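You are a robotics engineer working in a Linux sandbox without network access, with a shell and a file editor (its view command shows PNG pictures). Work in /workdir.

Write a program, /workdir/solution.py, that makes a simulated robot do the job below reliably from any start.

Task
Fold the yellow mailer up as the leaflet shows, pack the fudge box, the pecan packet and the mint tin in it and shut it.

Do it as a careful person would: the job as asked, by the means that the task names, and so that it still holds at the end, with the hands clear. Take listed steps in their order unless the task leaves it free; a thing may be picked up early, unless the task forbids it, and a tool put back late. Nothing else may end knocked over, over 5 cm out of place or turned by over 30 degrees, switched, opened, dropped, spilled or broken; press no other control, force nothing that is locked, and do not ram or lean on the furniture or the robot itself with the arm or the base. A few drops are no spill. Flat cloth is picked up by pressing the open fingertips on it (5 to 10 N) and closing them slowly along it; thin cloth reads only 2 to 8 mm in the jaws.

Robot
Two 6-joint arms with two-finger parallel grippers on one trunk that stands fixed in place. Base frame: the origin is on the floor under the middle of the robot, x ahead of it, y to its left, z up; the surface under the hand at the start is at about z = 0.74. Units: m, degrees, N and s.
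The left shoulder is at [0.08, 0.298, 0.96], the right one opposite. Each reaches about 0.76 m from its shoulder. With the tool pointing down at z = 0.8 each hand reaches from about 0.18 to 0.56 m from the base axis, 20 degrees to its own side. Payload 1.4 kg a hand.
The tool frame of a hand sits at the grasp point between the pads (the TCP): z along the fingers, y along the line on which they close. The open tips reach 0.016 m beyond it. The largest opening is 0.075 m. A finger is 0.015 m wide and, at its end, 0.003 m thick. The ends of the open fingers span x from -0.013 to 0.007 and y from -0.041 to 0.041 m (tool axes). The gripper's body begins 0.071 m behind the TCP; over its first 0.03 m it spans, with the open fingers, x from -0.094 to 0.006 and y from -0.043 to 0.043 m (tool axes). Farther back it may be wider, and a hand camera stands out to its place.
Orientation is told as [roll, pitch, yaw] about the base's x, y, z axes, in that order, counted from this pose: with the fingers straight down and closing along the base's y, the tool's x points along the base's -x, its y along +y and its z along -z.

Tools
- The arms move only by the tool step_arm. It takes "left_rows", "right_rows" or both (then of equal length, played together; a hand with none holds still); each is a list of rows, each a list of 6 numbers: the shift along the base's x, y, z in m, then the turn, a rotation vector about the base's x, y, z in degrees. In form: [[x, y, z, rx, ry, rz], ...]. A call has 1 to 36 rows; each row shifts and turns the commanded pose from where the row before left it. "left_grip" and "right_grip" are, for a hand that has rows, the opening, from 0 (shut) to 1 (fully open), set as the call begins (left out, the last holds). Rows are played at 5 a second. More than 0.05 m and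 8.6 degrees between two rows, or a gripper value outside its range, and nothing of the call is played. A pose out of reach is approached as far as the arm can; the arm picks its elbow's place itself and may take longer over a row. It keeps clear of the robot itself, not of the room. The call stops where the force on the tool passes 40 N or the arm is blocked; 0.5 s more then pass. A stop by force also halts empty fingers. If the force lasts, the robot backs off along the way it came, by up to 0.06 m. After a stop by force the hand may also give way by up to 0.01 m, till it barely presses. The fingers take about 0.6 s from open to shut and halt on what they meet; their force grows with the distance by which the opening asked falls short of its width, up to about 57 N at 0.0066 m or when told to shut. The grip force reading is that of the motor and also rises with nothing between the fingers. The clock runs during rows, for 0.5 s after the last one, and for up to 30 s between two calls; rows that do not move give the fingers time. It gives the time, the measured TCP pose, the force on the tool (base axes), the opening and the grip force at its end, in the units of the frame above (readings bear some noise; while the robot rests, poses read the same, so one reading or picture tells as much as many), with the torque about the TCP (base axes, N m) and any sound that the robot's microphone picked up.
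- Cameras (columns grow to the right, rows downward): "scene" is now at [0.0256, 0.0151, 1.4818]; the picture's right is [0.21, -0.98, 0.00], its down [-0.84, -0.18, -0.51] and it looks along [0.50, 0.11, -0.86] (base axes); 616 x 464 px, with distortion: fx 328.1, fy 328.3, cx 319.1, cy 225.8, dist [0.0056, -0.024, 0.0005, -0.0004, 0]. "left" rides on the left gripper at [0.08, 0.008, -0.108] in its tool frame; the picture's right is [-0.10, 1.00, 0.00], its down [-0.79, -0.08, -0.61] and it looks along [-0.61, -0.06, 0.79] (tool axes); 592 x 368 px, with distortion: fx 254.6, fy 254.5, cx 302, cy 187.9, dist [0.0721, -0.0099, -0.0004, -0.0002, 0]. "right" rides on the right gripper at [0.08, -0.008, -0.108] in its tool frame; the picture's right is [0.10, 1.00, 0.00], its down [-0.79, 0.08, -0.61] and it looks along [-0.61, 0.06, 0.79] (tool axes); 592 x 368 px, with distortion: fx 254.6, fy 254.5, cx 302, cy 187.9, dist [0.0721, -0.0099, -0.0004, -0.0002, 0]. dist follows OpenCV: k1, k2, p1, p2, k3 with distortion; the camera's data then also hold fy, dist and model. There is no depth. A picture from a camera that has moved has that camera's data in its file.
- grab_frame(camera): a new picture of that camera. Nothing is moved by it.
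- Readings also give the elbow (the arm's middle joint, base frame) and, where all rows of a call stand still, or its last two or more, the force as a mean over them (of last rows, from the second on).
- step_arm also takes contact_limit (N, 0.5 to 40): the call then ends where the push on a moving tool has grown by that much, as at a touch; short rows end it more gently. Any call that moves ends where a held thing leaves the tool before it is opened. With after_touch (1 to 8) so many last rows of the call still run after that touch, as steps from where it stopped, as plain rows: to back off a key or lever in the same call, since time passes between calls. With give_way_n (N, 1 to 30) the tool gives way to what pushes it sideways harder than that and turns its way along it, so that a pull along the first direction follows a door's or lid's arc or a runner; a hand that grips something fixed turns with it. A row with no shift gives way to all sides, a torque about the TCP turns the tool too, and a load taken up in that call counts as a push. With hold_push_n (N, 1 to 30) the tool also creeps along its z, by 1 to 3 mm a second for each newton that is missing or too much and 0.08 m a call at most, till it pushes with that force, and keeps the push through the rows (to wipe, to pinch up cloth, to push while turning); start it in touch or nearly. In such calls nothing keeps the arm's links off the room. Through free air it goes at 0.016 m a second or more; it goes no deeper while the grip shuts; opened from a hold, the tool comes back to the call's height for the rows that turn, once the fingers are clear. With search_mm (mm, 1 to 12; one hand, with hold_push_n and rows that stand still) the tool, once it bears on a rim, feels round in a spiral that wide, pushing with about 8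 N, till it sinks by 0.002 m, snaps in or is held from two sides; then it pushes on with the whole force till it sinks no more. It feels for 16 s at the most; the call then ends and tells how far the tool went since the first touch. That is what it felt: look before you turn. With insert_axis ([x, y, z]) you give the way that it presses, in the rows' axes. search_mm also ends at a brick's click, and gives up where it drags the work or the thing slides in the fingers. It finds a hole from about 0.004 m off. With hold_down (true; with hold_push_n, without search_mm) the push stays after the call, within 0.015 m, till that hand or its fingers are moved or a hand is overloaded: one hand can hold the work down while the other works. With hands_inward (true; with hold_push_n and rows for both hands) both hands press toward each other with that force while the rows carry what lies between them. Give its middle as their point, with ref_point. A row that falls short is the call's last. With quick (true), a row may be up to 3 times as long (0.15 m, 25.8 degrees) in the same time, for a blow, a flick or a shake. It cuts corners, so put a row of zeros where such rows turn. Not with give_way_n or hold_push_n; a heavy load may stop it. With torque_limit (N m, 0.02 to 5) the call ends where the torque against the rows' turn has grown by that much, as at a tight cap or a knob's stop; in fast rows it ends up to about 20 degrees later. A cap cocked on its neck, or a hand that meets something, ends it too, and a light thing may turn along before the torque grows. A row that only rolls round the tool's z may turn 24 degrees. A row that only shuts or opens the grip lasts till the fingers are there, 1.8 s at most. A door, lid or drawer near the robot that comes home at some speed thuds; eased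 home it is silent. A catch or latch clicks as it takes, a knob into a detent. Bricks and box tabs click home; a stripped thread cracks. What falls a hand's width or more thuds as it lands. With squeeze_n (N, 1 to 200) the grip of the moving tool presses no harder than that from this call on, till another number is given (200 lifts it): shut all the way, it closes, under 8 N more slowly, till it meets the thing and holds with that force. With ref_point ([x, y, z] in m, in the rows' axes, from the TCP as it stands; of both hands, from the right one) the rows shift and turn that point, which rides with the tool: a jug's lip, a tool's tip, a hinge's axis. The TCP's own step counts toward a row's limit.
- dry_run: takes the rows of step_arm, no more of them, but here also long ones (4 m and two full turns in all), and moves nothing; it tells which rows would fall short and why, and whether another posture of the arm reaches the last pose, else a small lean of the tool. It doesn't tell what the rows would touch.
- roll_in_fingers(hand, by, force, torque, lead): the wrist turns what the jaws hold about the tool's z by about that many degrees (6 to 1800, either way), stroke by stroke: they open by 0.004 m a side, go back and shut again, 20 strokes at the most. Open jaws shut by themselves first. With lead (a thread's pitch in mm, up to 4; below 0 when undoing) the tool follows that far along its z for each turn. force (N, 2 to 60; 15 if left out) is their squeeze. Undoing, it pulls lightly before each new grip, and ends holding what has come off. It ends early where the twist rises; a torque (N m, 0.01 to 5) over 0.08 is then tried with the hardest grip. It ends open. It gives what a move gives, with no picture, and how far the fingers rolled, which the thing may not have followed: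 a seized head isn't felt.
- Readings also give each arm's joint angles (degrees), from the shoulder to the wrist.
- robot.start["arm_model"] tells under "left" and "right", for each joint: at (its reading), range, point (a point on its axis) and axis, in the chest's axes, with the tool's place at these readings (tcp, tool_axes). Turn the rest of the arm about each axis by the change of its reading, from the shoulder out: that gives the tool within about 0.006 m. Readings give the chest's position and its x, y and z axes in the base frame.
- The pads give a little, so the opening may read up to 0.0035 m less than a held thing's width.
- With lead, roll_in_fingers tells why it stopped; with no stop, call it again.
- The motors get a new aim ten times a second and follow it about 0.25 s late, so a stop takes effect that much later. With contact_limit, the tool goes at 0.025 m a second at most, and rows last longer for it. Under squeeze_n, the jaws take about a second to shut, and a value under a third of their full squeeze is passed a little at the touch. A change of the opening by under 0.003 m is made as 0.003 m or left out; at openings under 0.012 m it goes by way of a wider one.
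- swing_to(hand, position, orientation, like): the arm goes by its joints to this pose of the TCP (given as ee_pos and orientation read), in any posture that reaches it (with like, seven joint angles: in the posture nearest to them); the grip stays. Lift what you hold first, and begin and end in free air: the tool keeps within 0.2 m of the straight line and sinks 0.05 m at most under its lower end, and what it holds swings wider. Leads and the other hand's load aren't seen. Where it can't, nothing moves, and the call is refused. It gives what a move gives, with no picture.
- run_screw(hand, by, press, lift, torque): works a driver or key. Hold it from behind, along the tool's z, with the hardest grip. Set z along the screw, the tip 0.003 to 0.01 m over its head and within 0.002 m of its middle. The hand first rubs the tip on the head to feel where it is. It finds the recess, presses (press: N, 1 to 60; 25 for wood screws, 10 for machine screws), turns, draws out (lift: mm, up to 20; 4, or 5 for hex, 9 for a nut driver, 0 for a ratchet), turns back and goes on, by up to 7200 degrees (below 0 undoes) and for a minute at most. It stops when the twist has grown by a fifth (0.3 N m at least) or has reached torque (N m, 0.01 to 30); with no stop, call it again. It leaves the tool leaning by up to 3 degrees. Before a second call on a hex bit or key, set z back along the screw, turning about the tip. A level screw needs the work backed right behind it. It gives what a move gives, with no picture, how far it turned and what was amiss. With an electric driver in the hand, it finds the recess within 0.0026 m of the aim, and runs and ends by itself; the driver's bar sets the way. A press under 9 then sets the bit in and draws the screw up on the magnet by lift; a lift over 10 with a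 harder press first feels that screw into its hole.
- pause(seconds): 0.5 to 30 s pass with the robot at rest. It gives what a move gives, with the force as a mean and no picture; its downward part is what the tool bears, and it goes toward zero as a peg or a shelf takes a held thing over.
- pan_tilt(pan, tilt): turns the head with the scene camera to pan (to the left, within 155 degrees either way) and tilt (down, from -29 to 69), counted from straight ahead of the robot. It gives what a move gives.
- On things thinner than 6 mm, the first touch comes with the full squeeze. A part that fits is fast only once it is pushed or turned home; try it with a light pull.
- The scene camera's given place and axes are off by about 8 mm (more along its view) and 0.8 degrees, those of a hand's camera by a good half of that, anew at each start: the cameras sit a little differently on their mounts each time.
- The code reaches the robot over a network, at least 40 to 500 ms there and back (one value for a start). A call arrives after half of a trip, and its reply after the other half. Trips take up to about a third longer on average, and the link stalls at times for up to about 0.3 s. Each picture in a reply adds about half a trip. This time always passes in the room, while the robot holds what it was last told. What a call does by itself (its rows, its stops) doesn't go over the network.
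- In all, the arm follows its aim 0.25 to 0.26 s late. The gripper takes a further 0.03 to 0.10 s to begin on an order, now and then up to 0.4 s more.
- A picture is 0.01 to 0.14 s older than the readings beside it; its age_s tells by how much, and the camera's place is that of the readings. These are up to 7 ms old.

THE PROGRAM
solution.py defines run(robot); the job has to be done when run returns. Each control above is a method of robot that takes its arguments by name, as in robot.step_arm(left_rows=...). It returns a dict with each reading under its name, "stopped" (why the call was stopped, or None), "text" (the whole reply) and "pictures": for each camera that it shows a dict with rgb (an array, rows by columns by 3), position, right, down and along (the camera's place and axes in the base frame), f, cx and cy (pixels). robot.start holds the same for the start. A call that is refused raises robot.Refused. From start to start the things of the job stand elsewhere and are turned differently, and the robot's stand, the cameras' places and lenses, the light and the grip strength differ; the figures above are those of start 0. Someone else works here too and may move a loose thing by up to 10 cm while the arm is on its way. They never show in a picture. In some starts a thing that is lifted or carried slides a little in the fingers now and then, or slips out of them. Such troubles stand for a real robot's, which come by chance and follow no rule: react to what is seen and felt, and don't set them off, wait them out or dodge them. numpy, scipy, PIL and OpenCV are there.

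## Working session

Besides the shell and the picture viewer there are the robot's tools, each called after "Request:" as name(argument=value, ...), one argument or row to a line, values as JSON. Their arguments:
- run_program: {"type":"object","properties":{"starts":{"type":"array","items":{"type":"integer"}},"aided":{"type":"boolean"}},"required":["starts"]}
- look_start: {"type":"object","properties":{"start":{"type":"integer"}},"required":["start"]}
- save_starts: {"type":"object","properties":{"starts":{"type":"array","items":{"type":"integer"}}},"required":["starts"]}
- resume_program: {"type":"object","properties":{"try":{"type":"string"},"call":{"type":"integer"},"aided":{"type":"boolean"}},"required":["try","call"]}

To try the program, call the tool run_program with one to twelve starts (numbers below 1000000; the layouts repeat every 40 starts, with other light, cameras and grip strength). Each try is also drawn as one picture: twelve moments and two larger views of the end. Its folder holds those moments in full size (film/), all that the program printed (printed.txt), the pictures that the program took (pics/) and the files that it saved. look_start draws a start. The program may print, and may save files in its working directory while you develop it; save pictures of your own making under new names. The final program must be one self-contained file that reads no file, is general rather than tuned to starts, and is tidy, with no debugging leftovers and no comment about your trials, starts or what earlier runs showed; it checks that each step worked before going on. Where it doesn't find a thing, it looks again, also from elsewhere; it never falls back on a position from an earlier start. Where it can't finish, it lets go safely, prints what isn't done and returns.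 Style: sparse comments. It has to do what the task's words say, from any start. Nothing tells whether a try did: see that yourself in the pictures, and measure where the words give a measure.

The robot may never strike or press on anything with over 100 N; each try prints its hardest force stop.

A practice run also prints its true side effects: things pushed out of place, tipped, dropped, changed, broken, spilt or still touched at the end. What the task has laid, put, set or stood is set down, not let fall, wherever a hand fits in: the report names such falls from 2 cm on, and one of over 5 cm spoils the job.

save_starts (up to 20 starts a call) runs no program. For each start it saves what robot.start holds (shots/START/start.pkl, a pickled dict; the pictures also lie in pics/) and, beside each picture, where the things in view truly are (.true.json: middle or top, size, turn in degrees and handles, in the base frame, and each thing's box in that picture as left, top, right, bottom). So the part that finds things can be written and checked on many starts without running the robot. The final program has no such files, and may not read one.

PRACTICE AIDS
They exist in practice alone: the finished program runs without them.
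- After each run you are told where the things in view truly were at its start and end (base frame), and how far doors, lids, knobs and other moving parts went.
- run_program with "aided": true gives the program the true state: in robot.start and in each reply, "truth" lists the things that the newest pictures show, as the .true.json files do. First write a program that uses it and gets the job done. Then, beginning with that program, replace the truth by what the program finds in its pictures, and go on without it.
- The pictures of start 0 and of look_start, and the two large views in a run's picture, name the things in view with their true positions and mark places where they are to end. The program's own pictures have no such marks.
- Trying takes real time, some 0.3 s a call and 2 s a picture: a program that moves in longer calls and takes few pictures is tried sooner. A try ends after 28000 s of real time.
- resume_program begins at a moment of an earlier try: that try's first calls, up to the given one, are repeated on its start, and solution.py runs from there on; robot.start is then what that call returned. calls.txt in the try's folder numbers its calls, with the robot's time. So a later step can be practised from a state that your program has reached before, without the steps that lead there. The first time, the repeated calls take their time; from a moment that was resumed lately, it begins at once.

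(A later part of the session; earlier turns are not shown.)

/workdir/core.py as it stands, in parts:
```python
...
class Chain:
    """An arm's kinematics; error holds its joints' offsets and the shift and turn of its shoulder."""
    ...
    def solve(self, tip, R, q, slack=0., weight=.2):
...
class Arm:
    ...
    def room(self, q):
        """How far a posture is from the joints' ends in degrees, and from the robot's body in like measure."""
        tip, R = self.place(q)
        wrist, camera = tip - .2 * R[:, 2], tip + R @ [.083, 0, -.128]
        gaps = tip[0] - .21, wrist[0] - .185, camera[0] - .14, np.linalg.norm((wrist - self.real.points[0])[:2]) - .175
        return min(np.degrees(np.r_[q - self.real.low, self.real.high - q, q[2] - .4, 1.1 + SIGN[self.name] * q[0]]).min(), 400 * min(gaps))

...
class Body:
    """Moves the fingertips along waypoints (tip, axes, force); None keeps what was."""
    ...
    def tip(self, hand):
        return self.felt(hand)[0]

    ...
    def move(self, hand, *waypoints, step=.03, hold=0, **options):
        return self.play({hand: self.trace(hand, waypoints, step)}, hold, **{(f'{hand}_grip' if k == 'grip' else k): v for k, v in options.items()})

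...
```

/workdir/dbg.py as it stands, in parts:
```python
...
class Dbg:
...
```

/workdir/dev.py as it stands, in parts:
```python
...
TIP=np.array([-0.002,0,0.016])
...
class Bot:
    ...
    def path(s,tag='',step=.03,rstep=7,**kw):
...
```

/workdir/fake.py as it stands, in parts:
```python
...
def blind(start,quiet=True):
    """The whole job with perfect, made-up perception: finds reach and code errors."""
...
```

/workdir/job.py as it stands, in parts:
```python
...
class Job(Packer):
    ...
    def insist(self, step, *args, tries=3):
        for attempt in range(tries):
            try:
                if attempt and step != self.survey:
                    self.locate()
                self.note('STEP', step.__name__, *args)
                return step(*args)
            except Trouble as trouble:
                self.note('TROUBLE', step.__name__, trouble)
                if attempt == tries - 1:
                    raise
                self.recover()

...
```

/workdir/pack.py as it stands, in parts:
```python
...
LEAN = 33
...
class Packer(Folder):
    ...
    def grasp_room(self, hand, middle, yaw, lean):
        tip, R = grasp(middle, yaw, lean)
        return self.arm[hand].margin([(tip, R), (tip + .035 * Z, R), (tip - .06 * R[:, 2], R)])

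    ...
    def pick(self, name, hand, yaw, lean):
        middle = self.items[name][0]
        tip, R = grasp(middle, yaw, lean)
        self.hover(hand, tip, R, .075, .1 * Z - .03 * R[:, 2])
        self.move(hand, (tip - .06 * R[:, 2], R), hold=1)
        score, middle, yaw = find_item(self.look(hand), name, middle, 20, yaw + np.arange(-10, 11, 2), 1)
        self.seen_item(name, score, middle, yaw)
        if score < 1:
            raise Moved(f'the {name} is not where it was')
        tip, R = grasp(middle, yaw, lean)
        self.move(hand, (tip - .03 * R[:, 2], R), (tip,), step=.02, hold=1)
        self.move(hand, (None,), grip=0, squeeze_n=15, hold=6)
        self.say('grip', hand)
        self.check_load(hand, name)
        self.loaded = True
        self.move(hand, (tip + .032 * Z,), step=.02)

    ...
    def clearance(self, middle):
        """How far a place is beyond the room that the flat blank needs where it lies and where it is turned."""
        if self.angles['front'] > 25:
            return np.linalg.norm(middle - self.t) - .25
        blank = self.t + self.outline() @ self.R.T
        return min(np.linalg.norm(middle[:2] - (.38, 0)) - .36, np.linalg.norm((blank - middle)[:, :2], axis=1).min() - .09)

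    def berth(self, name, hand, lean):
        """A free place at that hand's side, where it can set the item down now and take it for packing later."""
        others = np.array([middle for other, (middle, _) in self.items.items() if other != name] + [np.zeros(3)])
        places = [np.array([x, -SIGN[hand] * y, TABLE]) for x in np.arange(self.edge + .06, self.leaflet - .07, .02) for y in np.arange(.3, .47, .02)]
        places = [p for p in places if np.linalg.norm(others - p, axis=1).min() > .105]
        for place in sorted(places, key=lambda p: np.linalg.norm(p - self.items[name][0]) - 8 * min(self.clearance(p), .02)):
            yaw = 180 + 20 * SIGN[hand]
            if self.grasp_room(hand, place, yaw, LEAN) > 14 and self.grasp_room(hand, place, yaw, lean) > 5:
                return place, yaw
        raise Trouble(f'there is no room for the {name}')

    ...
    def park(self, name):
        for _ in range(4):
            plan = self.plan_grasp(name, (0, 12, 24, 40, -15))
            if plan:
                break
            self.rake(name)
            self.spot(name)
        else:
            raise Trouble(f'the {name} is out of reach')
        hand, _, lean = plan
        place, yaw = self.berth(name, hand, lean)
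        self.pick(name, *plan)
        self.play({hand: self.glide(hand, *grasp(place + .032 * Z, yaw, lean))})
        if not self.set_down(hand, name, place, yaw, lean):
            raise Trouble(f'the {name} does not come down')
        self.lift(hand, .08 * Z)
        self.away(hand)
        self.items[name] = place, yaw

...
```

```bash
            if np.linalg.norm(e)+2*abs(a)>9: s.digest.append(o)
        o+=f'moved {np.linalg.norm(shape.t-s.t)*1e3:.0f}/{wrap(shape.yaw-s.yaw()):.0f} '+' '.join(f'{SHORT[n]}~{shape.angles[n]:.0f}' for n,d in s.doubts.items() if d>5)
        print(o,'|',tsum(s.reply))
    def seen_item(s,name,score,middle,yaw):
        o=f'[{s.n}] item {name} {score:.2f} {middle[:2].round(3)} {yaw:.0f}'
        for t in s.reply.get('truth',[]):
            if t['name']==name: o+=f" err{np.round((middle-s.gauge[0]-s.gauge[1]@t['centre'])[:2]*1e3)} {wrap(yaw-t['yaw'],180):.0f} tilt {t['tilt']}"
        print(o)
    def guarded(s,f,*a):
        try: f(*a)
        except Exception as e:
            traceback.print_exc(file=sys.stdout,limit=-3); s.digest.append(f'[{s.n}] FAILED {e!r}')
        s.note('END',s.wall0.strftime('%H:%M:%S'),datetime.datetime.now().strftime('%H:%M:%S'))
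        print('\n'*3+'DIGEST\n'+'\n'.join(x[:200] for x in s.digest[-12:]))
NAMES={'front wall':'front','back wall':'back','lid':'lid','tuck flap':'flap'}
for h in HANDS: NAMES.update({f'{h} front ear':f'{h} front ear',f'{h} back ear':f'{h} back ear',f'{h} outer wall':f'{h} wall',f'{h} wall top':f'{h} rim',f'{h} inner wall':f'{h} liner',f'{h} lid wing':f'{h} wing'})
SHORT={v:SH[k] for k,v in NAMES.items()}
E
cat > solution.py <<'E'
import sys; sys.path.insert(0,'/workdir')
from dbg import *
from job import *
class B(Dbg,Job): pass
def run(robot):
    b=B(robot); b.dinit(); b.guarded(b.work)
E
cat > fake.py <<'E'
import pickle,numpy as np,json,glob
from dev import *
class Fake:
    fake=True
    class Refused(Exception): pass
    def __init__(s,start=0):
        s.n=start; s.start=pickle.load(open(f'/workdir/shots/{start}/start.pkl','rb')); s.last=dict(s.start)
        s.K={h:Kin(s.start,h) for h in H}; s.q={h:s.K[h].q0.copy() for h in H}
        s.c={h:list(s.K[h].fk(s.q[h])) for h in H}; s.t=0; s.T={}
        for f in glob.glob(f'/workdir/shots/{start}/pics/*.true.json'):
            for t in json.load(open(f))['things']: s.T[t['name']]=t
    def rep(s):
        r=dict(s.last); r['stopped']=None; r['text']='click'; r['time']=s.t
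        for h in H:
            p,R=s.K[h].fk(s.q[h]); r[h+'_ee_pos']=list(p); r[h+'_orientation']=list(R2ori(R))
            a=np.zeros(7); a[J]=np.degrees(s.q[h]); r[h+'_joint angles']=list(a)
        s.last=r; return r
    def step_arm(s,**k):
        for h in H:
            if h+'_grip' in k:
                assert 0<=k[h+'_grip']<=1
                s.last[h+'_grip_width']=max(.003,.075*k[h+'_grip']); s.last[h+'_gripper_force']=5
            for row in k.get(h+'_rows',[]):
                s.c[h]=[s.c[h][0]+row[:3],Rot.from_rotvec(row[3:],degrees=True).as_matrix()@s.c[h][1]]
                s.q[h]=s.K[h].ik(*s.c[h],s.q[h])[0]
        s.t+=.5+.2*max(len(k.get(h+'_rows',[])) for h in H)
        return s.rep()
    def grab_frame(s,camera): return dict(pictures={camera:s.start['pictures'][camera]},text='')
    def pause(s,seconds): s.t+=seconds; return s.rep()
    def pan_tilt(s,**k): return s.rep()
def blind(start,quiet=True):
    """The whole job with perfect, made-up perception: finds reach and code errors."""
    import job,pack,sight,dbg,io,contextlib,os
    from core import np,turn,Z
    f=Fake(start); os.chdir('/workdir/tmp')
    class B(dbg.Dbg,job.Job):
        def survey(s):
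            s.away(); m=f.T['yellow mailer']; s.t,s.R=np.array([*m['centre'][:2],.74]),turn(Z,m['yaw'])
            x=FOOT[start]; s.foot=np.array([[x,-.1,.74],[x,.28,.74]]); s.leaflet=x-.02; s.edge=x-.46
            s.items={n:(np.array([*f.T[n]['centre'][:2],.74]),f.T[n]['yaw']) for n in pack.ITEMS if n in f.T}
        def locate(s): return 0
        def look(s,c): return None
        def spot(s,*n): pass
        def check_load(s,*a): pass
        def side_look(s,*a): return True
        def say(s,*a): pass
        def rake(s,n):
            super().rake(n); m,y=s.items[n]; w=(np.array([.42,np.sign(m[1])*.3,.74])-m); s.items[n]=m+w*min(1,.09/np.linalg.norm(w)),y; s.digest.append('rake '+n)
        def park(s,n): super().park(n); s.digest.append(f'park {n[:4]} {s.items[n][0][:2].round(2)}')
        def lead(s,w): super().lead(w); s.digest.append('lead')
    pack.find_item=lambda v,n,m,r,yaws,*a:(2,m,np.mean(yaws))
    b=B(f); b.dinit(); o=io.StringIO()
    with contextlib.redirect_stdout(o): b.guarded(b.work)
    if not quiet: print('\n'.join(l for l in o.getvalue().split('\n') if 'click' not in l))
    print(start,f'{f.t:.0f}s',b.n,'; '.join(x[:130] for x in b.digest if 'END' not in x))
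FOOT=dict(enumerate([.72,.72,.7,.75,.69,.72,.73,.78,.7,.72,.74,.62,.76,.76,.7,.74,.72,.68,.68,.68,.7,.76,.7,.75,.74,.81,.76,.72,.74,.68,.66,.7,.64,.66,.69,.79,.68,.72,.7,.62]))
if __name__=='__main__':
    import sys
    a=[int(x) for x in sys.argv[1:]] or range(40)
    for n in a: blind(n,len(a)>1)
E
time python3 fake.py 0 | tail -40
```

```text
[1] 0s STEP survey
[2] 3s STEP clear_table
[4] item mint tin 2.00 [ 0.438 -0.321] 178
[14] item pecan packet 2.00 [0.553 0.327] -106
[22] 38s STEP raise_wall front
[22] 38s lead [9.   5.52] [  0.39  -0.05 145.  ] right right back ear -18 1
[44] 93s lead [  0. -20.] [  0.42   0.06 145.  ] left right back ear 0 -1
[75] 165s STEP raise_wall back
[75] 165s lead [19.    5.93] [ 0.38  0.   36.43] right front 18 -1
[83] 186s lead [  0.   -10.43] [  0.39   0.06 -35.  ] right front -18 1
[101] 233s STEP fold_ears left
[128] 291s STEP fold_ears right
[158] 352s STEP fold_sides
[220] 469s STEP pack fudge box 2.7
[222] item fudge box 2.00 [0.301 0.407] -158
[232] item fudge box 2.00 [0.36 0.4 ] 160
[242] 506s STEP pack pecan packet 20.7
[244] item pecan packet 2.00 [0.52 0.42] 160
[254] 528s STEP pack mint tin 37.7
[256] item mint tin 2.00 [ 0.44 -0.38] 200
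[266] 550s STEP fold_wings
[282] 593s STEP shut
[305] 650s END 00:24:46 00:24:54



DIGEST
park mint [ 0.44 -0.38]
park peca [0.52 0.42]
lead
lead
lead
lead
park fudg [0.36 0.4 ]
[305] 650s END 00:24:46 00:24:54 | 

0 650s 305 park mint [ 0.44 -0.38]; park peca [0.52 0.42]; lead; lead; lead; lead; park fudg [0.36 0.4 ]
real	0m9.188s
user	0m9.217s
sys	0m0.076s
```

```bash
cd /workdir; export OMP_NUM_THREADS=1; (python3 fake.py $(seq 0 19) > tmp/b1.txt 2>&1 &  python3 fake.py $(seq 20 39) > tmp/b2.txt 2>&1; wait); cat tmp/b1.txt tmp/b2.txt | sed 's/; lead/+L/g' | cut -c1-330
```

```text
0 650s 305 park mint [ 0.44 -0.38]; park peca [0.52 0.42]+L+L+L+L; park fudg [0.36 0.4 ]
1 587s 277 park mint [ 0.36 -0.42]; park peca [0.36 0.38]+L+L
2 611s 288 park mint [ 0.36 -0.38]; park peca [0.44 0.38]+L+L; park fudg [0.36 0.46]
3 594s 276 park peca [0.53 0.42]+L+L+L
4 591s 277 park mint [ 0.37 -0.4 ]; park peca [0.39 0.38]+L+L
5 638s 295 park fudg [0.36 0.38]; park peca [0.52 0.36]+L+L+L+L
6 635s 294 park fudg [0.41 0.38]; park peca [0.59 0.32]+L+L+L+L
7 610s 288 park fudg [0.38 0.38]; park mint [ 0.48 -0.42]; park peca [0.54 0.36]+L+L
8 595s 276 park mint [ 0.36 -0.38]; park peca [0.54 0.36]+L+L
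9 582s 269 park mint [ 0.36 -0.38]+L+L
10 648s 300 park peca [0.52 0.38]; park mint [ 0.46 -0.38]+L+L+L; rake fudge box; park fudg [0.44 0.3 ]
11 470s 228 park fudg [0.36 0.38]; park peca [0.48 0.38]+L+L; [226] 469s TROUBLE pack the mint tin is out of reach | ; [227] 469s TROUBLE pack the mint tin is out of reach | ; [228] 470s TROUBLE pack the mint tin is out of reach | ; [228] FAILED Trouble('the mint tin is out of reach')
12 623s 295 park fudg [0.38 0.38]; park peca [0.52 0.36]; park mint [ 0.42 -0.38]+L+L+L
13 597s 276 park fudg [0.5  0.36]+L+L+L
14 637s 295 park peca [0.52 0.36]; park fudg [0.36 0.38]+L+L+L+L
15 645s 297 park mint [ 0.4  -0.38]+L+L+L+L; rake pecan packet; park peca [0.5 0.3]
16 614s 284 park mint [ 0.5  -0.36]+L+L+L+L
17 573s 270 park mint [ 0.36 -0.38]; park fudg [0.36 0.46]+L
18 612s 283 park mint [ 0.4  -0.38]+L+L+L+L
19 590s 275 park peca [0.52 0.36]+L+L+L
20 580s 268 park mint [ 0.38 -0.38]+L+L
21 606s 277 park mint [ 0.52 -0.36]+L+L+L
22 574s 268 park mint [ 0.36 -0.38]+L+L
23 636s 297 park mint [ 0.41 -0.38]; park peca [0.59 0.32]+L+L+L; park fudg [0.37 0.38]
24 665s 309 rake pecan packet; park peca [0.52 0.4 ]; park mint [ 0.42 -0.38]; park fudg [0.4  0.38]+L+L+L+L
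25 31s 17 rake mint tin; [14] 28s TROUBLE clear_table a hand cannot reach [ 0.4   -0.333  0.584] | ; [17] FAILED OutOfReach('a hand cannot reach [ 0.4   -0.339  0.577]')
26 598s 276 park mint [ 0.54 -0.36]+L+L+L
27 623s 295 park fudg [0.38 0.38]; park peca [0.62 0.3 ]; park mint [ 0.36 -0.42]+L+L+L
28 615s 284 park mint [ 0.58 -0.34]+L+L+L+L
29 610s 288 park peca [0.36 0.38]; park fudg [0.56 0.34]; park mint [ 0.52 -0.36]+L+L
30 610s 288 park fudg [0.5  0.36]; park peca [0.36 0.38]; park mint [ 0.36 -0.46]+L+L
31 591s 277 park peca [0.52 0.36]+L+L; park mint [ 0.36 -0.44]
32 22s 16 park peca [0.38 0.38]; [12] 20s TROUBLE clear_table the mint tin is out of reach | ; [13] 20s TROUBLE clear_table the mint tin is out of reach | ; [14] 21s TROUBLE clear_table the mint tin is out of reach | ; [15] 22s TROUBLE clear_table the mint tin is out of reach | ; [16] 22s TROUBLE clear_table the mint tin is out 
33 613s 289 park peca [0.52 0.36]; park mint [ 0.36 -0.38]; park fudg [0.36 0.38]+L+L
34 20s 13 [10] 18s TROUBLE clear_table a hand cannot reach [0.4   0.313 0.584] | ; [13] FAILED OutOfReach('a hand cannot reach [0.4   0.318 0.577]')
35 672s 309 park mint [ 0.63 -0.3 ]; rake fudge box; park fudg [0.53 0.4 ]; park peca [0.41 0.42]+L+L+L+L
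36 592s 278 park peca [0.48 0.38]; park fudg [0.36 0.38]+L+L
37 610s 287 park fudg [0.36 0.38]; park peca [0.5  0.36]; park mint [ 0.36 -0.38]+L+L
38 589s 280 park peca [0.5  0.36]; park fudg [0.36 0.38]+L; park mint [ 0.36 -0.38]
39 26s 16 park mint [ 0.36 -0.38]; [12] 23s TROUBLE clear_table the pecan packet is out of reach | ; [13] 24s TROUBLE clear_table the pecan packet is out of reach | ; [14] 24s TROUBLE clear_table the pecan packet is out of reach | ; [15] 25s TROUBLE clear_table the pecan packet is out of reach | ; [16] 26s TROUBLE clear_table th
```

```bash
cd /workdir; python3 - <<'E'
s=open('core.py').read()
s=s.replace("gaps = tip[0] - .21, wrist[0] - .185, camera[0] - .14, np.linalg.norm((wrist - self.real.points[0])[:2]) - .175","""gaps = (max(tip[0] - .21, min(tip[0] - .1, abs(tip[1]) - .17)), max(wrist[0] - .185, abs(wrist[1]) - .45), max(camera[0] - .14, abs(camera[1]) - .42),
                np.linalg.norm((wrist - self.real.points[0])[:2]) - .175)""")
open('core.py','w').write(s)
s=open('pack.py').read()
s=s.replace("(0, 12, 24, 40, -15)","(0, 12, 24, -15, 40, -30)")
open('pack.py','w').write(s)
E
sed -i "s/self.note('TROUBLE', step.__name__, trouble)/self.note('TROUBLE', step.__name__, trouble, self.where())/" job.py
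cat >> dbg.py <<'E'
def where(s): return '>'.join(f.name for f in traceback.extract_tb(sys.exc_info()[2])[2:])
Dbg.where=where
E
python3 fake.py 34 25 11 32 39 | cut -c1-400
```

```text
34 20s 13 [10] 18s TROUBLE clear_table a hand cannot reach [0.4   0.313 0.584] park>park>lift>move>trace>nearly | ; [13] FAILED OutOfReach('a hand cannot reach [0.4   0.318 0.577]')
25 31s 17 rake mint tin; [14] 28s TROUBLE clear_table a hand cannot reach [ 0.4   -0.333  0.584] park>park>lift>move>trace>nearly | ; [17] FAILED OutOfReach('a hand cannot reach [ 0.4   -0.339  0.577]')
11 610s 287 park fudg [0.36 0.38]; park peca [0.24 0.46]; lead; lead; park mint [ 0.32 -0.46]
32 596s 277 park peca [0.38 0.38]; park mint [ 0.32 -0.44]; lead; lead
39 624s 292 park mint [ 0.36 -0.38]; rake pecan packet; park peca [0.38 0.38]; park fudg [0.3  0.46]; lead; lead
```

```bash
cd /workdir; cat > tmp/g.py <<'E'
import sys; sys.path.insert(0,'/workdir')
import fake,core,numpy as np
g=core.Body.glide
def glide(s,h,t,R):
    print(np.degrees(s.arm[h].q).round(),file=sys.stderr)
    tr=g(s,h,t,R)
    for q,f in tr: print('   ',np.degrees(q).round(),file=sys.stderr)
    return tr
core.Body.glide=glide
fake.blind(34)
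E
python3 tmp/g.py 2>&1 | head -50
```

```text
[ 12.  70.  35.  68. 100.  59.]
    [10. 71. 34. 69. 99. 52.]
    [ 9. 72. 32. 69. 98. 44.]
    [ 8. 73. 30. 69. 96. 37.]
    [ 6. 74. 29. 69. 95. 29.]
    [ 5. 74. 28. 69. 94. 22.]
    [ 4. 74. 28. 69. 92. 15.]
    [ 3. 74. 29. 68. 91.  8.]
    [ 2. 73. 30. 67. 90.  0.]
    [ 0. 72. 32. 66. 88. -7.]
    [ -1.  71.  34.  64.  87. -14.]
    [ -2.  70.  37.  62.  86. -22.]
34 20s 13 [10] 18s TROUBLE clear_table a hand cannot reach [0.4   0.313 0.584] park>park>lift>move>trace>nearly | ; [13] FAILED OutOfReach('a hand cannot reach [0.4   0.318 0.577]')
```

```bash
cd /workdir; python3 - <<'E'
s=open('pack.py').read()
s=s.replace("self.grasp_room(hand, place, yaw, lean) > 5:","self.grasp_room(hand, place, yaw, lean) > 10:").replace("np.arange(self.edge + .06, self.leaflet - .07, .02)","np.arange(self.edge + .06, min(self.leaflet - .07, .55), .02)")
open('pack.py','w').write(s)
E
python3 fake.py 34 25 35 27 | cut -c1-400
```

```text
34 21s 13 [10] 18s TROUBLE clear_table a hand cannot reach [0.4   0.328 0.583] park>park>lift>move>trace>nearly | ; [13] FAILED OutOfReach('a hand cannot reach [0.4   0.333 0.576]')
25 32s 17 rake mint tin; [14] 29s TROUBLE clear_table a hand cannot reach [ 0.4   -0.341  0.583] park>park>lift>move>trace>nearly | ; [17] FAILED OutOfReach('a hand cannot reach [ 0.399 -0.348  0.576]')
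35 24s 16 park mint [ 0.55 -0.34]; [12] 21s TROUBLE clear_table there is no room for the fudge box park>park>berth | ; [13] 22s TROUBLE clear_table there is no room for the fudge box park>park>berth | ; [14] 22s TROUBLE clear_table there is no room for the fudge box park>park>berth | ; [15] 23s TROUBLE clear_table there is no room for the fudge box park>park>berth | ; [16] 24s TROUBLE clear_table 
27 622s 295 park fudg [0.38 0.38]; park peca [0.54 0.36]; park mint [ 0.36 -0.42]; lead; lead; lead
```

```bash
cd /workdir; cat > tmp/g.py <<'E'
import sys; sys.path.insert(0,'/workdir')
import fake,core,numpy as np
g=core.Body.call
def call(s,n,**a):
    r=g(s,n,**a); print(n,np.degrees(s.arm['left'].q).round(),np.degrees(s.robot.q['left']).round(),s.robot.c['left'][0].round(3),file=sys.stderr); return r
core.Body.call=call
fake.blind(34)
E
python3 tmp/g.py 2>&1 | head -14 | cut -c1-200; cat kin.py
```

```text
pan_tilt [28. 10. 88. 82. 90. 27.] [28. 10. 88. 82. 89. 27.] [0.298 0.152 1.005]
step_arm [-42. -14. 108.  70.  77. -40.] [-42. -15. 109.  70.  76. -41.] [0.243 0.449 1.015]
step_arm [ 12.  69.  15.  87. 100.  60.] [ 13.  71.  14.  88. 101.  60.] [0.566 0.181 0.886]
step_arm [ 13.  67.  36.  71. 100.  60.] [ 13. 118.   2.  88. 101.  61.] [0.561 0.176 0.808]
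step_arm [ 12.  72.  40.  62. 100.  59.] [ 11. 118.   2.  88. 100.  58.] [0.568 0.19  0.75 ]
step_arm [ 12.  72.  40.  62. 100.  59.] [ 11. 118.   2.  88. 100.  58.] [0.568 0.19  0.75 ]
step_arm [ 12.  70.  35.  68. 100.  59.] [ 11. 118.   2.  88. 100.  58.] [0.576 0.188 0.807]
step_arm [ -4.  56.  64.  49.  85. -24.] [ -5. 118.   2.  88.  84. -25.] [0.548 0.342 0.8  ]
step_arm [ -4.  59.  66.  44.  85. -24.] [ -5. 118.   2.  88.  84. -25.] [0.535 0.341 0.742]
step_arm [ -4.  59.  66.  44.  85. -24.] [ -5. 118.   2.  88.  84. -25.] [0.543 0.342 0.764]
step_arm [ -5. 118.   2.  88.  84. -25.] [ -5. 118.   2.  88.  84. -25.] [0.544 0.342 0.764]
step_arm [ -5. 118.   2.  88.  84. -25.] [ -5. 118.   2.  88.  84. -25.] [0.544 0.342 0.764]
step_arm [ -5. 109.  14.  85.  85. -25.] [ -5. 118.   2.  88.  84. -26.] [0.561 0.351 0.794]
34 21s 13 [10] 18s TROUBLE clear_table a hand cannot reach [0.4   0.328 0.583] park>park>lift>move>trace>nearly | ; [13] FAILED OutOfReach('a hand cannot reach [0.4   0.333 0.576]')
import numpy as np
from scipy.spatial.transform import Rotation as Rot
J=[0,1,3,4,5,6]
def rod(a,t):
    K=np.array([[0,-a[2],a[1]],[a[2],0,-a[0]],[-a[1],a[0],0]])
    return np.eye(3)+np.sin(t)*K+(1-np.cos(t))*K@K
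def logR(R):
    v=np.array([R[2,1]-R[1,2],R[0,2]-R[2,0],R[1,0]-R[0,1]])/2
    s=np.linalg.norm(v);c=(np.trace(R)-1)/2
    if s<1e-9: return v
    return v*np.arctan2(s,c)/s
class Kin:
    def __init__(s,start,h):
        m=start['arm_model'][h]; C=np.array(start['chest axes']).T; o=np.array(start['chest position'])
        s.q0=np.radians(np.array(m['at'])[J]); s.lim=np.radians(np.array(m['range'])[J])
        s.pt=np.array(m['point'])[J]@C.T+o; a=np.array(m['axis'])[J]@C.T; s.ax=a/np.linalg.norm(a,axis=1)[:,None]
        s.p0=C@np.array(m['tcp'])+o; s.R0=Rot.from_matrix(C@np.array(m['tool_axes']).T).as_matrix()
    def fk(s,q,full=False):
        R=np.eye(3);t=np.zeros(3);A=[];P=[]
        for i in range(6):
            A.append(R@s.ax[i]);P.append(R@s.pt[i]+t)
            Ri=rod(s.ax[i],q[i]-s.q0[i]); t=R@(s.pt[i]-Ri@s.pt[i])+t; R=R@Ri
        p=R@s.p0+t
        if full: return p,R@s.R0,np.array(A),np.array(P)
        return p,R@s.R0
    def jac(s,q):
        p,R,A,P=s.fk(q,True); return np.vstack([np.cross(A,p-P).T,A.T])
    def ik(s,p,R,q,lim=True):
        q=np.array(q,float)
        for it in range(60):
            pc,Rc,A,P=s.fk(q,True); e=np.r_[p-pc,.2*logR(R@Rc.T)]
            if e@e<1e-11: break
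            Jm=np.vstack([np.cross(A,pc-P).T,.2*A.T])
            d=np.linalg.solve(Jm.T@Jm+1e-5*np.eye(6),Jm.T@e); d*=min(1,.4/np.abs(d).max())
            q=q+d
            if lim: q=np.clip(q,s.lim[:,0],s.lim[:,1])
        return q,np.linalg.norm(e)
```

```bash
cd /workdir; python3 - <<'E'
s=open('pack.py').read()
s=s.replace("[(tip, R), (tip + .035 * Z, R), (tip - .06 * R[:, 2], R)]","[(tip, R), (tip + .035 * Z, R), (tip - .06 * R[:, 2] + .02 * Z, R)]")
s=s.replace(""".075, .1 * Z - .03 * R[:, 2])
        self.move(hand, (tip - .06 * R[:, 2], R), hold=1)
""",""".075, .02 * Z - .06 * R[:, 2])
        self.move(hand, (None,))
""")
s=s.replace("""        for place in sorted(places, key=lambda p: np.linalg.norm(p - self.items[name][0]) - 8 * min(self.clearance(p), .02)):
            yaw = 180 + 20 * SIGN[hand]
            if self.grasp_room(hand, place, yaw, LEAN) > 14 and self.grasp_room(hand, place, yaw, lean) > 10:
                return place, yaw
""","""        places.sort(key=lambda p: np.linalg.norm(p - self.items[name][0]) - 8 * min(self.clearance(p), .02))
        for room in (12, 4):
            for place in places:
                for yaw in 180 + SIGN[hand] * np.array([20, 45]):
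                    if self.grasp_room(hand, place, yaw, LEAN) > 14 and self.grasp_room(hand, place, yaw, lean) > room:
                        return place, yaw
""")
s=s.replace("(0, 12, 24, -15, 40, -30)","(0, 12, 24, -15, -30)")
open('pack.py','w').write(s)
s=open('fake.py').read()
s=s.replace("s.q[h]=s.K[h].ik(*s.c[h],s.q[h])[0]","s.q[h]=s.C[h].solve(s.c[h][0]+s.c[h][1]@TIP,s.c[h][1],s.q[h])[0]").replace("s.t=0; s.T={}","s.t=0; s.T={}; import core; s.C={h:core.Chain(s.start,h) for h in H}")
open('fake.py','w').write(s)
E
export OMP_NUM_THREADS=1; (python3 fake.py 34 25 35 > tmp/b1.txt &  python3 fake.py 5 26 21 > tmp/b2.txt; wait); cat tmp/b[12].txt | cut -c1-400
```

```text
34 602s 286 park peca [0.55 0.34]; park fudg [0.33 0.38]; park mint [ 0.39 -0.38]; lead; lead
25 665s 301 rake mint tin; park mint [ 0.53 -0.36]; rake pecan packet; rake pecan packet; park peca [0.47 0.38]; lead; lead; lead; rake fudge box; [225] 497s TROUBLE pack there is no room for the fudge box park>park>berth | 
35 662s 305 park mint [ 0.55 -0.34]; park fudg [0.39 0.44]; park peca [0.53 0.4 ]; lead; lead; lead; lead
5 637s 295 park fudg [0.32 0.38]; park peca [0.52 0.36]; lead; lead; lead; lead
26 595s 276 park mint [ 0.52 -0.36]; lead; lead; lead
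21 605s 277 park mint [ 0.52 -0.36]; lead; lead; lead
```

Request:
run_program(
  starts=[0,4],
  aided=true,
)

```text
start 0: the program ran to its end; ended at 453 s after 217 calls; force stops 2, the hardest at 40 N; side effects: care box front is still touched; care box right inner is still touched; picture: runs/085_start0/film.png
truly, at the start (base frame, m): yellow mailer middle [0.4, 0.108, 0.741], turned -89.0 degrees; fudge box middle [0.301, 0.407, 0.749], turned -158.0 degrees; yellow mailer inside top [0.404, 0.108, 0.743], turned -89.0 degrees; pecan packet middle [0.553, 0.327, 0.748], turned -106.0 degrees; mint tin middle [0.438, -0.321, 0.748], turned 178.0 degrees; yellow mailer right front ear middle [0.317, -0.007, 0.741], turned to -0.0 degrees (shut 90.0, open 0.0); yellow mailer left front ear middle [0.313, 0.22, 0.741], turned to -0.0 degrees (shut 90.0, open 0.0); yellow mailer right outer wall middle [0.402, -0.018, 0.741], turned to -0.0 degrees (shut 90.0, open 0.0); yellow mailer front wall middle [0.314, 0.106, 0.741], turned to 0.0 degrees (shut 90.0, open 0.0); yellow mailer right wall top middle [0.403, -0.054, 0.741], turned to 0.0 degrees (shut 90.0, open 0.0); yellow mailer left wall top middle [0.398, 0.27, 0.741], turned to 0.0 degrees (shut 90.0, open 0.0); yellow mailer right inner wall middle [0.403, -0.089, 0.741], turned to 0.0 degrees (shut 90.0, open 0.0); yellow mailer left inner wall middle [0.397, 0.305, 0.741], turned to 0.0 degrees (shut 90.0, open 0.0); yellow mailer left outer wall middle [0.398, 0.234, 0.741], turned to -0.0 degrees (shut 90.0, open 0.0); yellow mailer left back ear middle [0.483, 0.223, 0.741], turned to 0.0 degrees (shut 90.0, open 0.0); yellow mailer right back ear middle [0.487, -0.004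, 0.741], turned to 0.0 degrees (shut 90.0, open 0.0)
truly, at the end (base frame, m): yellow mailer middle [0.396, -0.005, 0.742], turned -90.0 degrees; fudge box middle [0.301, 0.407, 0.749], turned -158.0 degrees; yellow mailer inside top [0.4, -0.005, 0.743], turned -90.0 degrees; pecan packet middle [0.511, 0.427, 0.748], turned -20.0 degrees; mint tin middle [0.435, -0.392, 0.748], turned -161.0 degrees; yellow mailer left front ear middle [0.364, 0.091, 0.773], turned to 77.4 degrees (shut 90.0, open 0.0); yellow mailer right inner wall middle [0.396, -0.15, 0.778], turned to 15.7 degrees (shut 90.0, open 0.0); yellow mailer right front ear middle [0.361, -0.107, 0.773], turned to 58.7 degrees (shut 90.0, open 0.0); yellow mailer right outer wall middle [0.396, -0.131, 0.741], turned to -0.1 degrees (shut 90.0, open 0.0); yellow mailer right wall top middle [0.396, -0.162, 0.745], turned to 96.0 degrees (shut 90.0, open 0.0); yellow mailer front wall middle [0.341, -0.005, 0.774], turned to 88.0 degrees (shut 90.0, open 0.0); yellow mailer right back ear middle [0.445, -0.101, 0.78], turned to 74.5 degrees (shut 90.0, open 0.0); yellow mailer left outer wall middle [0.396, 0.121, 0.742], turned to 0.3 degrees (shut 90.0, open 0.0); yellow mailer left back ear middle [0.445, 0.092, 0.78], turned to 74.1 degrees (shut 90.0, open 0.0); yellow mailer left wall top middle [0.396, 0.157, 0.742], turned to -0.8 degrees (shut 90.0, open 0.0); yellow mailer left inner wall middle [0.396, 0.192, 0.748], turned to 12.1 degrees (shut 90.0, open 0.0)
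truly, parts that move: yellow mailer right front ear turns from 90 (shut) to 0 (open) degrees: -0 at the start, -6.8 to 147.9 on the way, 58.7 at the end; yellow mailer left front ear turns from 90 (shut) to 0 (open) degrees: -0 at the start, -5.7 to 151.3 on the way, 77.4 at the end; yellow mailer right outer wall turns from 90 (shut) to 0 (open) degrees: -0 at the start, -0.4 to 10.7 on the way, -0.1 at the end; yellow mailer front wall turns from 90 (shut) to 0 (open) degrees: 0 at the start, 0 to 140.6 on the way, 88 at the end; yellow mailer right wall top turns from 90 (shut) to 0 (open) degrees: 0 at the start, -3.4 to 96.5 on the way, 96 at the end; yellow mailer left wall top turns from 90 (shut) to 0 (open) degrees: 0 at the start, -3.5 to 1.3 on the way, -0.8 at the end; yellow mailer right inner wall turns from 90 (shut) to 0 (open) degrees: 0 at the start, 0 to 43.7 on the way, 15.7 at the end; yellow mailer left inner wall turns from 90 (shut) to 0 (open) degrees: 0 at the start, 0 to 40.4 on the way, 12.1 at the end
1, the hardest at 40 N
  <215> stops so far: 1, the hardest at 40 N
[215] under r[196 -19 21] e[1 6 2] F[1 0 -1] w44.5/0  | M[0.393, -0.01, 0.741] y-91 t0 F=88 B=59 lfe=77 rfe=76 lbe=74 rbe=74 li=12 ri=16 
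  <216> stops so far: 1, the hardest at 40 N
[216] stood r[109 -22 51] e[-17 0 0] F[3 0 2] w44.9/2  | M[0.393, -0.009, 0.741] y-91 t0 F=88 B=62 lfe=77 rfe=76 lbe=74 rbe=66 li=12 ro=11 rt=87.6 ri=36 
  <217> stops so far: 2, the hardest at 40 N stopped in row 1 (right hand): the force on the tool passed its limit at 40 N (the readings are from after the stop); the commanded pose is now the measured one
[217] 453s TROUBLE fold_sides stopped in row 1 (right hand): the force on the tool passed its limit at 40 N (the readings are from after the stop); the commanded pose is now the measured one stand>pinch>move>play
Traceback (most recent call last):
  File "/workdir/steps.py", line 170, in pinch
    self.move(hand, (tip,), grip=0, squeeze_n=squeeze, step=.003, hold=4 + (squeeze < 200))
    ~~~~~~~~~^^^^^^^^^^^^^^^^^^^^^^^^^^^^^^^^^^^^^^^^^^^^^^^^^^^^^^^^^^^^^^^^^^^^^^^^^^^^^^
  File "/workdir/core.py", line 204, in move
    return self.play({hand: self.trace(hand, waypoints, step)}, hold, **{(f'{hand}_grip' if k == 'grip' else k): v for k, v in options.items()})
           ~~~~~~~~~^^^^^^^^^^^^^^^^^^^^^^^^^^^^^^^^^^^^^^^^^^^^^^^^^^^^^^^^^^^^^^^^^^^^^^^^^^^^^^^^^^^^^^^^^^^^^^^^^^^^^^^^^^^^^^^^^^^^^^^^^^^^
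  File "/workdir/core.py", line 256, in play
    raise Trouble(self.reply['stopped'] or 'a move fell short')
core.Trouble: stopped in row 1 (right hand): the force on the tool passed its limit at 40 N (the readings are from after the stop); the commanded pose is now the measured one
[217] 453s END 00:29:43 00:37:30



DIGEST
[66] 121s TROUBLE raise_wall stopped in row 4 (left hand): the force on the tool passed its limit at 40 N (the readings are from after the stop); the commanded pose is now the measured one lead>take>s
[122] see q0.93 err(0.6,-7.2,1.9) 
[217] 453s TROUBLE fold_sides stopped in row 1 (right hand): the force on the tool passed its limit at 40 N (the readings are from after the stop); the commanded pose is now the measured one stand>pin
[217] FAILED Trouble('stopped in row 1 (right hand): the force on the tool passed its limit at 40 N (the readings are from after the stop); the commanded pose is now the measured one')
[217] 453s END 00:29:43 00:37:30 | M[0.396, -0.005, 0.742] y-90 t0 F=88 B=61 lfe=77 rfe=59 lbe=74 rbe=75 li=12 rt=96.5 ri=15

start 4: the program ran to its end; ended at 191 s after 85 calls; force stops 1, the hardest at 48 N; side effects: none; picture: runs/085_start4/film.png
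truly, at the start (base frame, m): yellow mailer middle [0.398, 0.005, 0.741], turned -167.0 degrees; fudge box middle [0.494, 0.411, 0.749], turned 131.0 degrees; yellow mailer inside top [0.399, 0.001, 0.743], turned -167.0 degrees; pecan packet middle [0.478, 0.261, 0.748], turned -143.0 degrees; mint tin middle [0.238, -0.207, 0.748], turned -129.0 degrees; yellow mailer front wall middle [0.379, 0.089, 0.741], turned to 0.0 degrees (shut 90.0, open 0.0); yellow mailer right front ear middle [0.268, 0.063, 0.741], turned to -0.0 degrees (shut 90.0, open 0.0); yellow mailer right outer wall middle [0.275, -0.022, 0.741], turned to -0.0 degrees (shut 90.0, open 0.0); yellow mailer right wall top middle [0.24, -0.03, 0.741], turned to 0.0 degrees (shut 90.0, open 0.0); yellow mailer right inner wall middle [0.206, -0.038, 0.741], turned to 0.0 degrees (shut 90.0, open 0.0); yellow mailer left front ear middle [0.49, 0.113, 0.741], turned to -0.0 degrees (shut 90.0, open 0.0); yellow mailer right back ear middle [0.306, -0.103, 0.741], turned to 0.0 degrees (shut 90.0, open 0.0); yellow mailer back wall middle [0.417, -0.079, 0.741], turned to -0.0 degrees (shut 90.0, open 0.0); yellow mailer right lid wing middle [0.332, -0.185, 0.741], turned to 0.0 degrees (shut 90.0, open 0.0); yellow mailer left outer wall middle [0.521, 0.033, 0.741], turned to -0.0 degrees (shut 90.0, open 0.0); yellow mailer lid middle [0.435, -0.162, 0.741], turned to -0.0 degrees (shut 90.0, open 0.0)
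truly, at the end (base frame, m): yellow mailer middle [0.397, 0.008, 0.742], turned -167.0 degrees; fudge box middle [0.494, 0.411, 0.749], turned 131.0 degrees; yellow mailer inside top [0.398, 0.004, 0.743], turned -167.0 degrees; pecan packet middle [0.398, 0.369, 0.748], turned 159.0 degrees; mint tin middle [0.32, -0.38, 0.748], turned -136.0 degrees; yellow mailer right front ear middle [0.268, 0.062, 0.756], turned to 0.0 degrees (shut 90.0, open 0.0); yellow mailer front wall middle [0.378, 0.088, 0.756], turned to 26.8 degrees (shut 90.0, open 0.0); yellow mailer right outer wall middle [0.274, -0.02, 0.742], turned to 0.1 degrees (shut 90.0, open 0.0); yellow mailer right wall top middle [0.239, -0.028, 0.742], turned to -0.1 degrees (shut 90.0, open 0.0); yellow mailer left front ear middle [0.49, 0.113, 0.756], turned to -0.0 degrees (shut 90.0, open 0.0); yellow mailer right inner wall middle [0.205, -0.036, 0.742], turned to -0.1 degrees (shut 90.0, open 0.0); yellow mailer right back ear middle [0.305, -0.101, 0.742], turned to 0.1 degrees (shut 90.0, open 0.0); yellow mailer back wall middle [0.416, -0.077, 0.742], turned to -0.0 degrees (shut 90.0, open 0.0); yellow mailer left outer wall middle [0.52, 0.036, 0.742], turned to 0.1 degrees (shut 90.0, open 0.0); yellow mailer left wall top middle [0.555, 0.044, 0.742], turned to -0.0 degrees (shut 90.0, open 0.0); yellow mailer left back ear middle [0.527, -0.05, 0.742], turned to 0.1 degrees (shut 90.0, open 0.0)
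truly, parts that move: yellow mailer front wall turns from 90 (shut) to 0 (open) degrees: 0 at the start, 0 to 58.7 on the way, 26.8 at the end; yellow mailer right front ear turns from 90 (shut) to 0 (open) degrees: -0 at the start, -0 to -0 on the way, 0 at the end; yellow mailer right outer wall turns from 90 (shut) to 0 (open) degrees: -0 at the start, -0 to 0.6 on the way, 0.1 at the end; yellow mailer right wall top turns from 90 (shut) to 0 (open) degrees: 0 at the start, -0.1 to 0 on the way, -0.1 at the end; yellow mailer right inner wall turns from 90 (shut) to 0 (open) degrees: 0 at the start, -0.1 to 0 on the way, -0.1 at the end; yellow mailer left front ear turns from 90 (shut) to 0 (open) degrees: -0 at the start, -0 to -0 on the way, -0 at the end; yellow mailer right back ear turns from 90 (shut) to 0 (open) degrees: 0 at the start, 0 to 0.1 on the way, 0.1 at the end; yellow mailer back wall turns from 90 (shut) to 0 (open) degrees: -0 at the start, -0.3 to -0 on the way, -0 at the end
imit at 48 N (the readings are from after the stop); the commanded pose is now the measured one
[82] 186s TROUBLE raise_wall stopped in row 9 (left hand): the force on the tool passed its limit at 48 N (the readings are from after the stop); the commanded pose is now the measured one lead>take>move>play
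  <83> stops so far: 1, the hardest at 48 N
  <84> stops so far: 1, the hardest at 48 N
  <85> left hand out of reach, approached as far as the arm can: row 1 (row 1: the arm would meet the robot's body; short by 0.016 m and 0.0 degrees) stops so far: 1, the hardest at 48 N
Traceback (most recent call last):
  File "/workdir/steps.py", line 164, in take
    self.move(hand, (start + .03 * way, R), (start,), step=.008, hold=1)
    ~~~~~~~~~^^^^^^^^^^^^^^^^^^^^^^^^^^^^^^^^^^^^^^^^^^^^^^^^^^^^^^^^^^^
  File "/workdir/core.py", line 204, in move
    return self.play({hand: self.trace(hand, waypoints, step)}, hold, **{(f'{hand}_grip' if k == 'grip' else k): v for k, v in options.items()})
           ~~~~~~~~~^^^^^^^^^^^^^^^^^^^^^^^^^^^^^^^^^^^^^^^^^^^^^^^^^^^^^^^^^^^^^^^^^^^^^^^^^^^^^^^^^^^^^^^^^^^^^^^^^^^^^^^^^^^^^^^^^^^^^^^^^^^^
  File "/workdir/core.py", line 256, in play
    raise Trouble(self.reply['stopped'] or 'a move fell short')
core.Trouble: stopped in row 9 (left hand): the force on the tool passed its limit at 48 N (the readings are from after the stop); the commanded pose is now the measured one

During handling of the above exception, another exception occurred:

Traceback (most recent call last):
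  File "/workdir/steps.py", line 89, in release
    self.move(hand, (tip - back * R[:, 2],))
    ~~~~~~~~~^^^^^^^^^^^^^^^^^^^^^^^^^^^^^^^
  File "/workdir/core.py", line 204, in move
    return self.play({hand: self.trace(hand, waypoints, step)}, hold, **{(f'{hand}_grip' if k == 'grip' else k): v for k, v in options.items()})
           ~~~~~~~~~^^^^^^^^^^^^^^^^^^^^^^^^^^^^^^^^^^^^^^^^^^^^^^^^^^^^^^^^^^^^^^^^^^^^^^^^^^^^^^^^^^^^^^^^^^^^^^^^^^^^^^^^^^^^^^^^^^^^^^^^^^^^
  File "/workdir/core.py", line 256, in play
    raise Trouble(self.reply['stopped'] or 'a move fell short')
core.Trouble: a move fell short
[85] 191s END 00:29:43 00:31:47



DIGEST
[82] 186s TROUBLE raise_wall stopped in row 9 (left hand): the force on the tool passed its limit at 48 N (the readings are from after the stop); the commanded pose is now the measured one lead>take>m
[85] FAILED Trouble('a move fell short')
[85] 191s END 00:29:43 00:31:47 | M[0.397, 0.008, 0.742] y-167 t0 F=27
```

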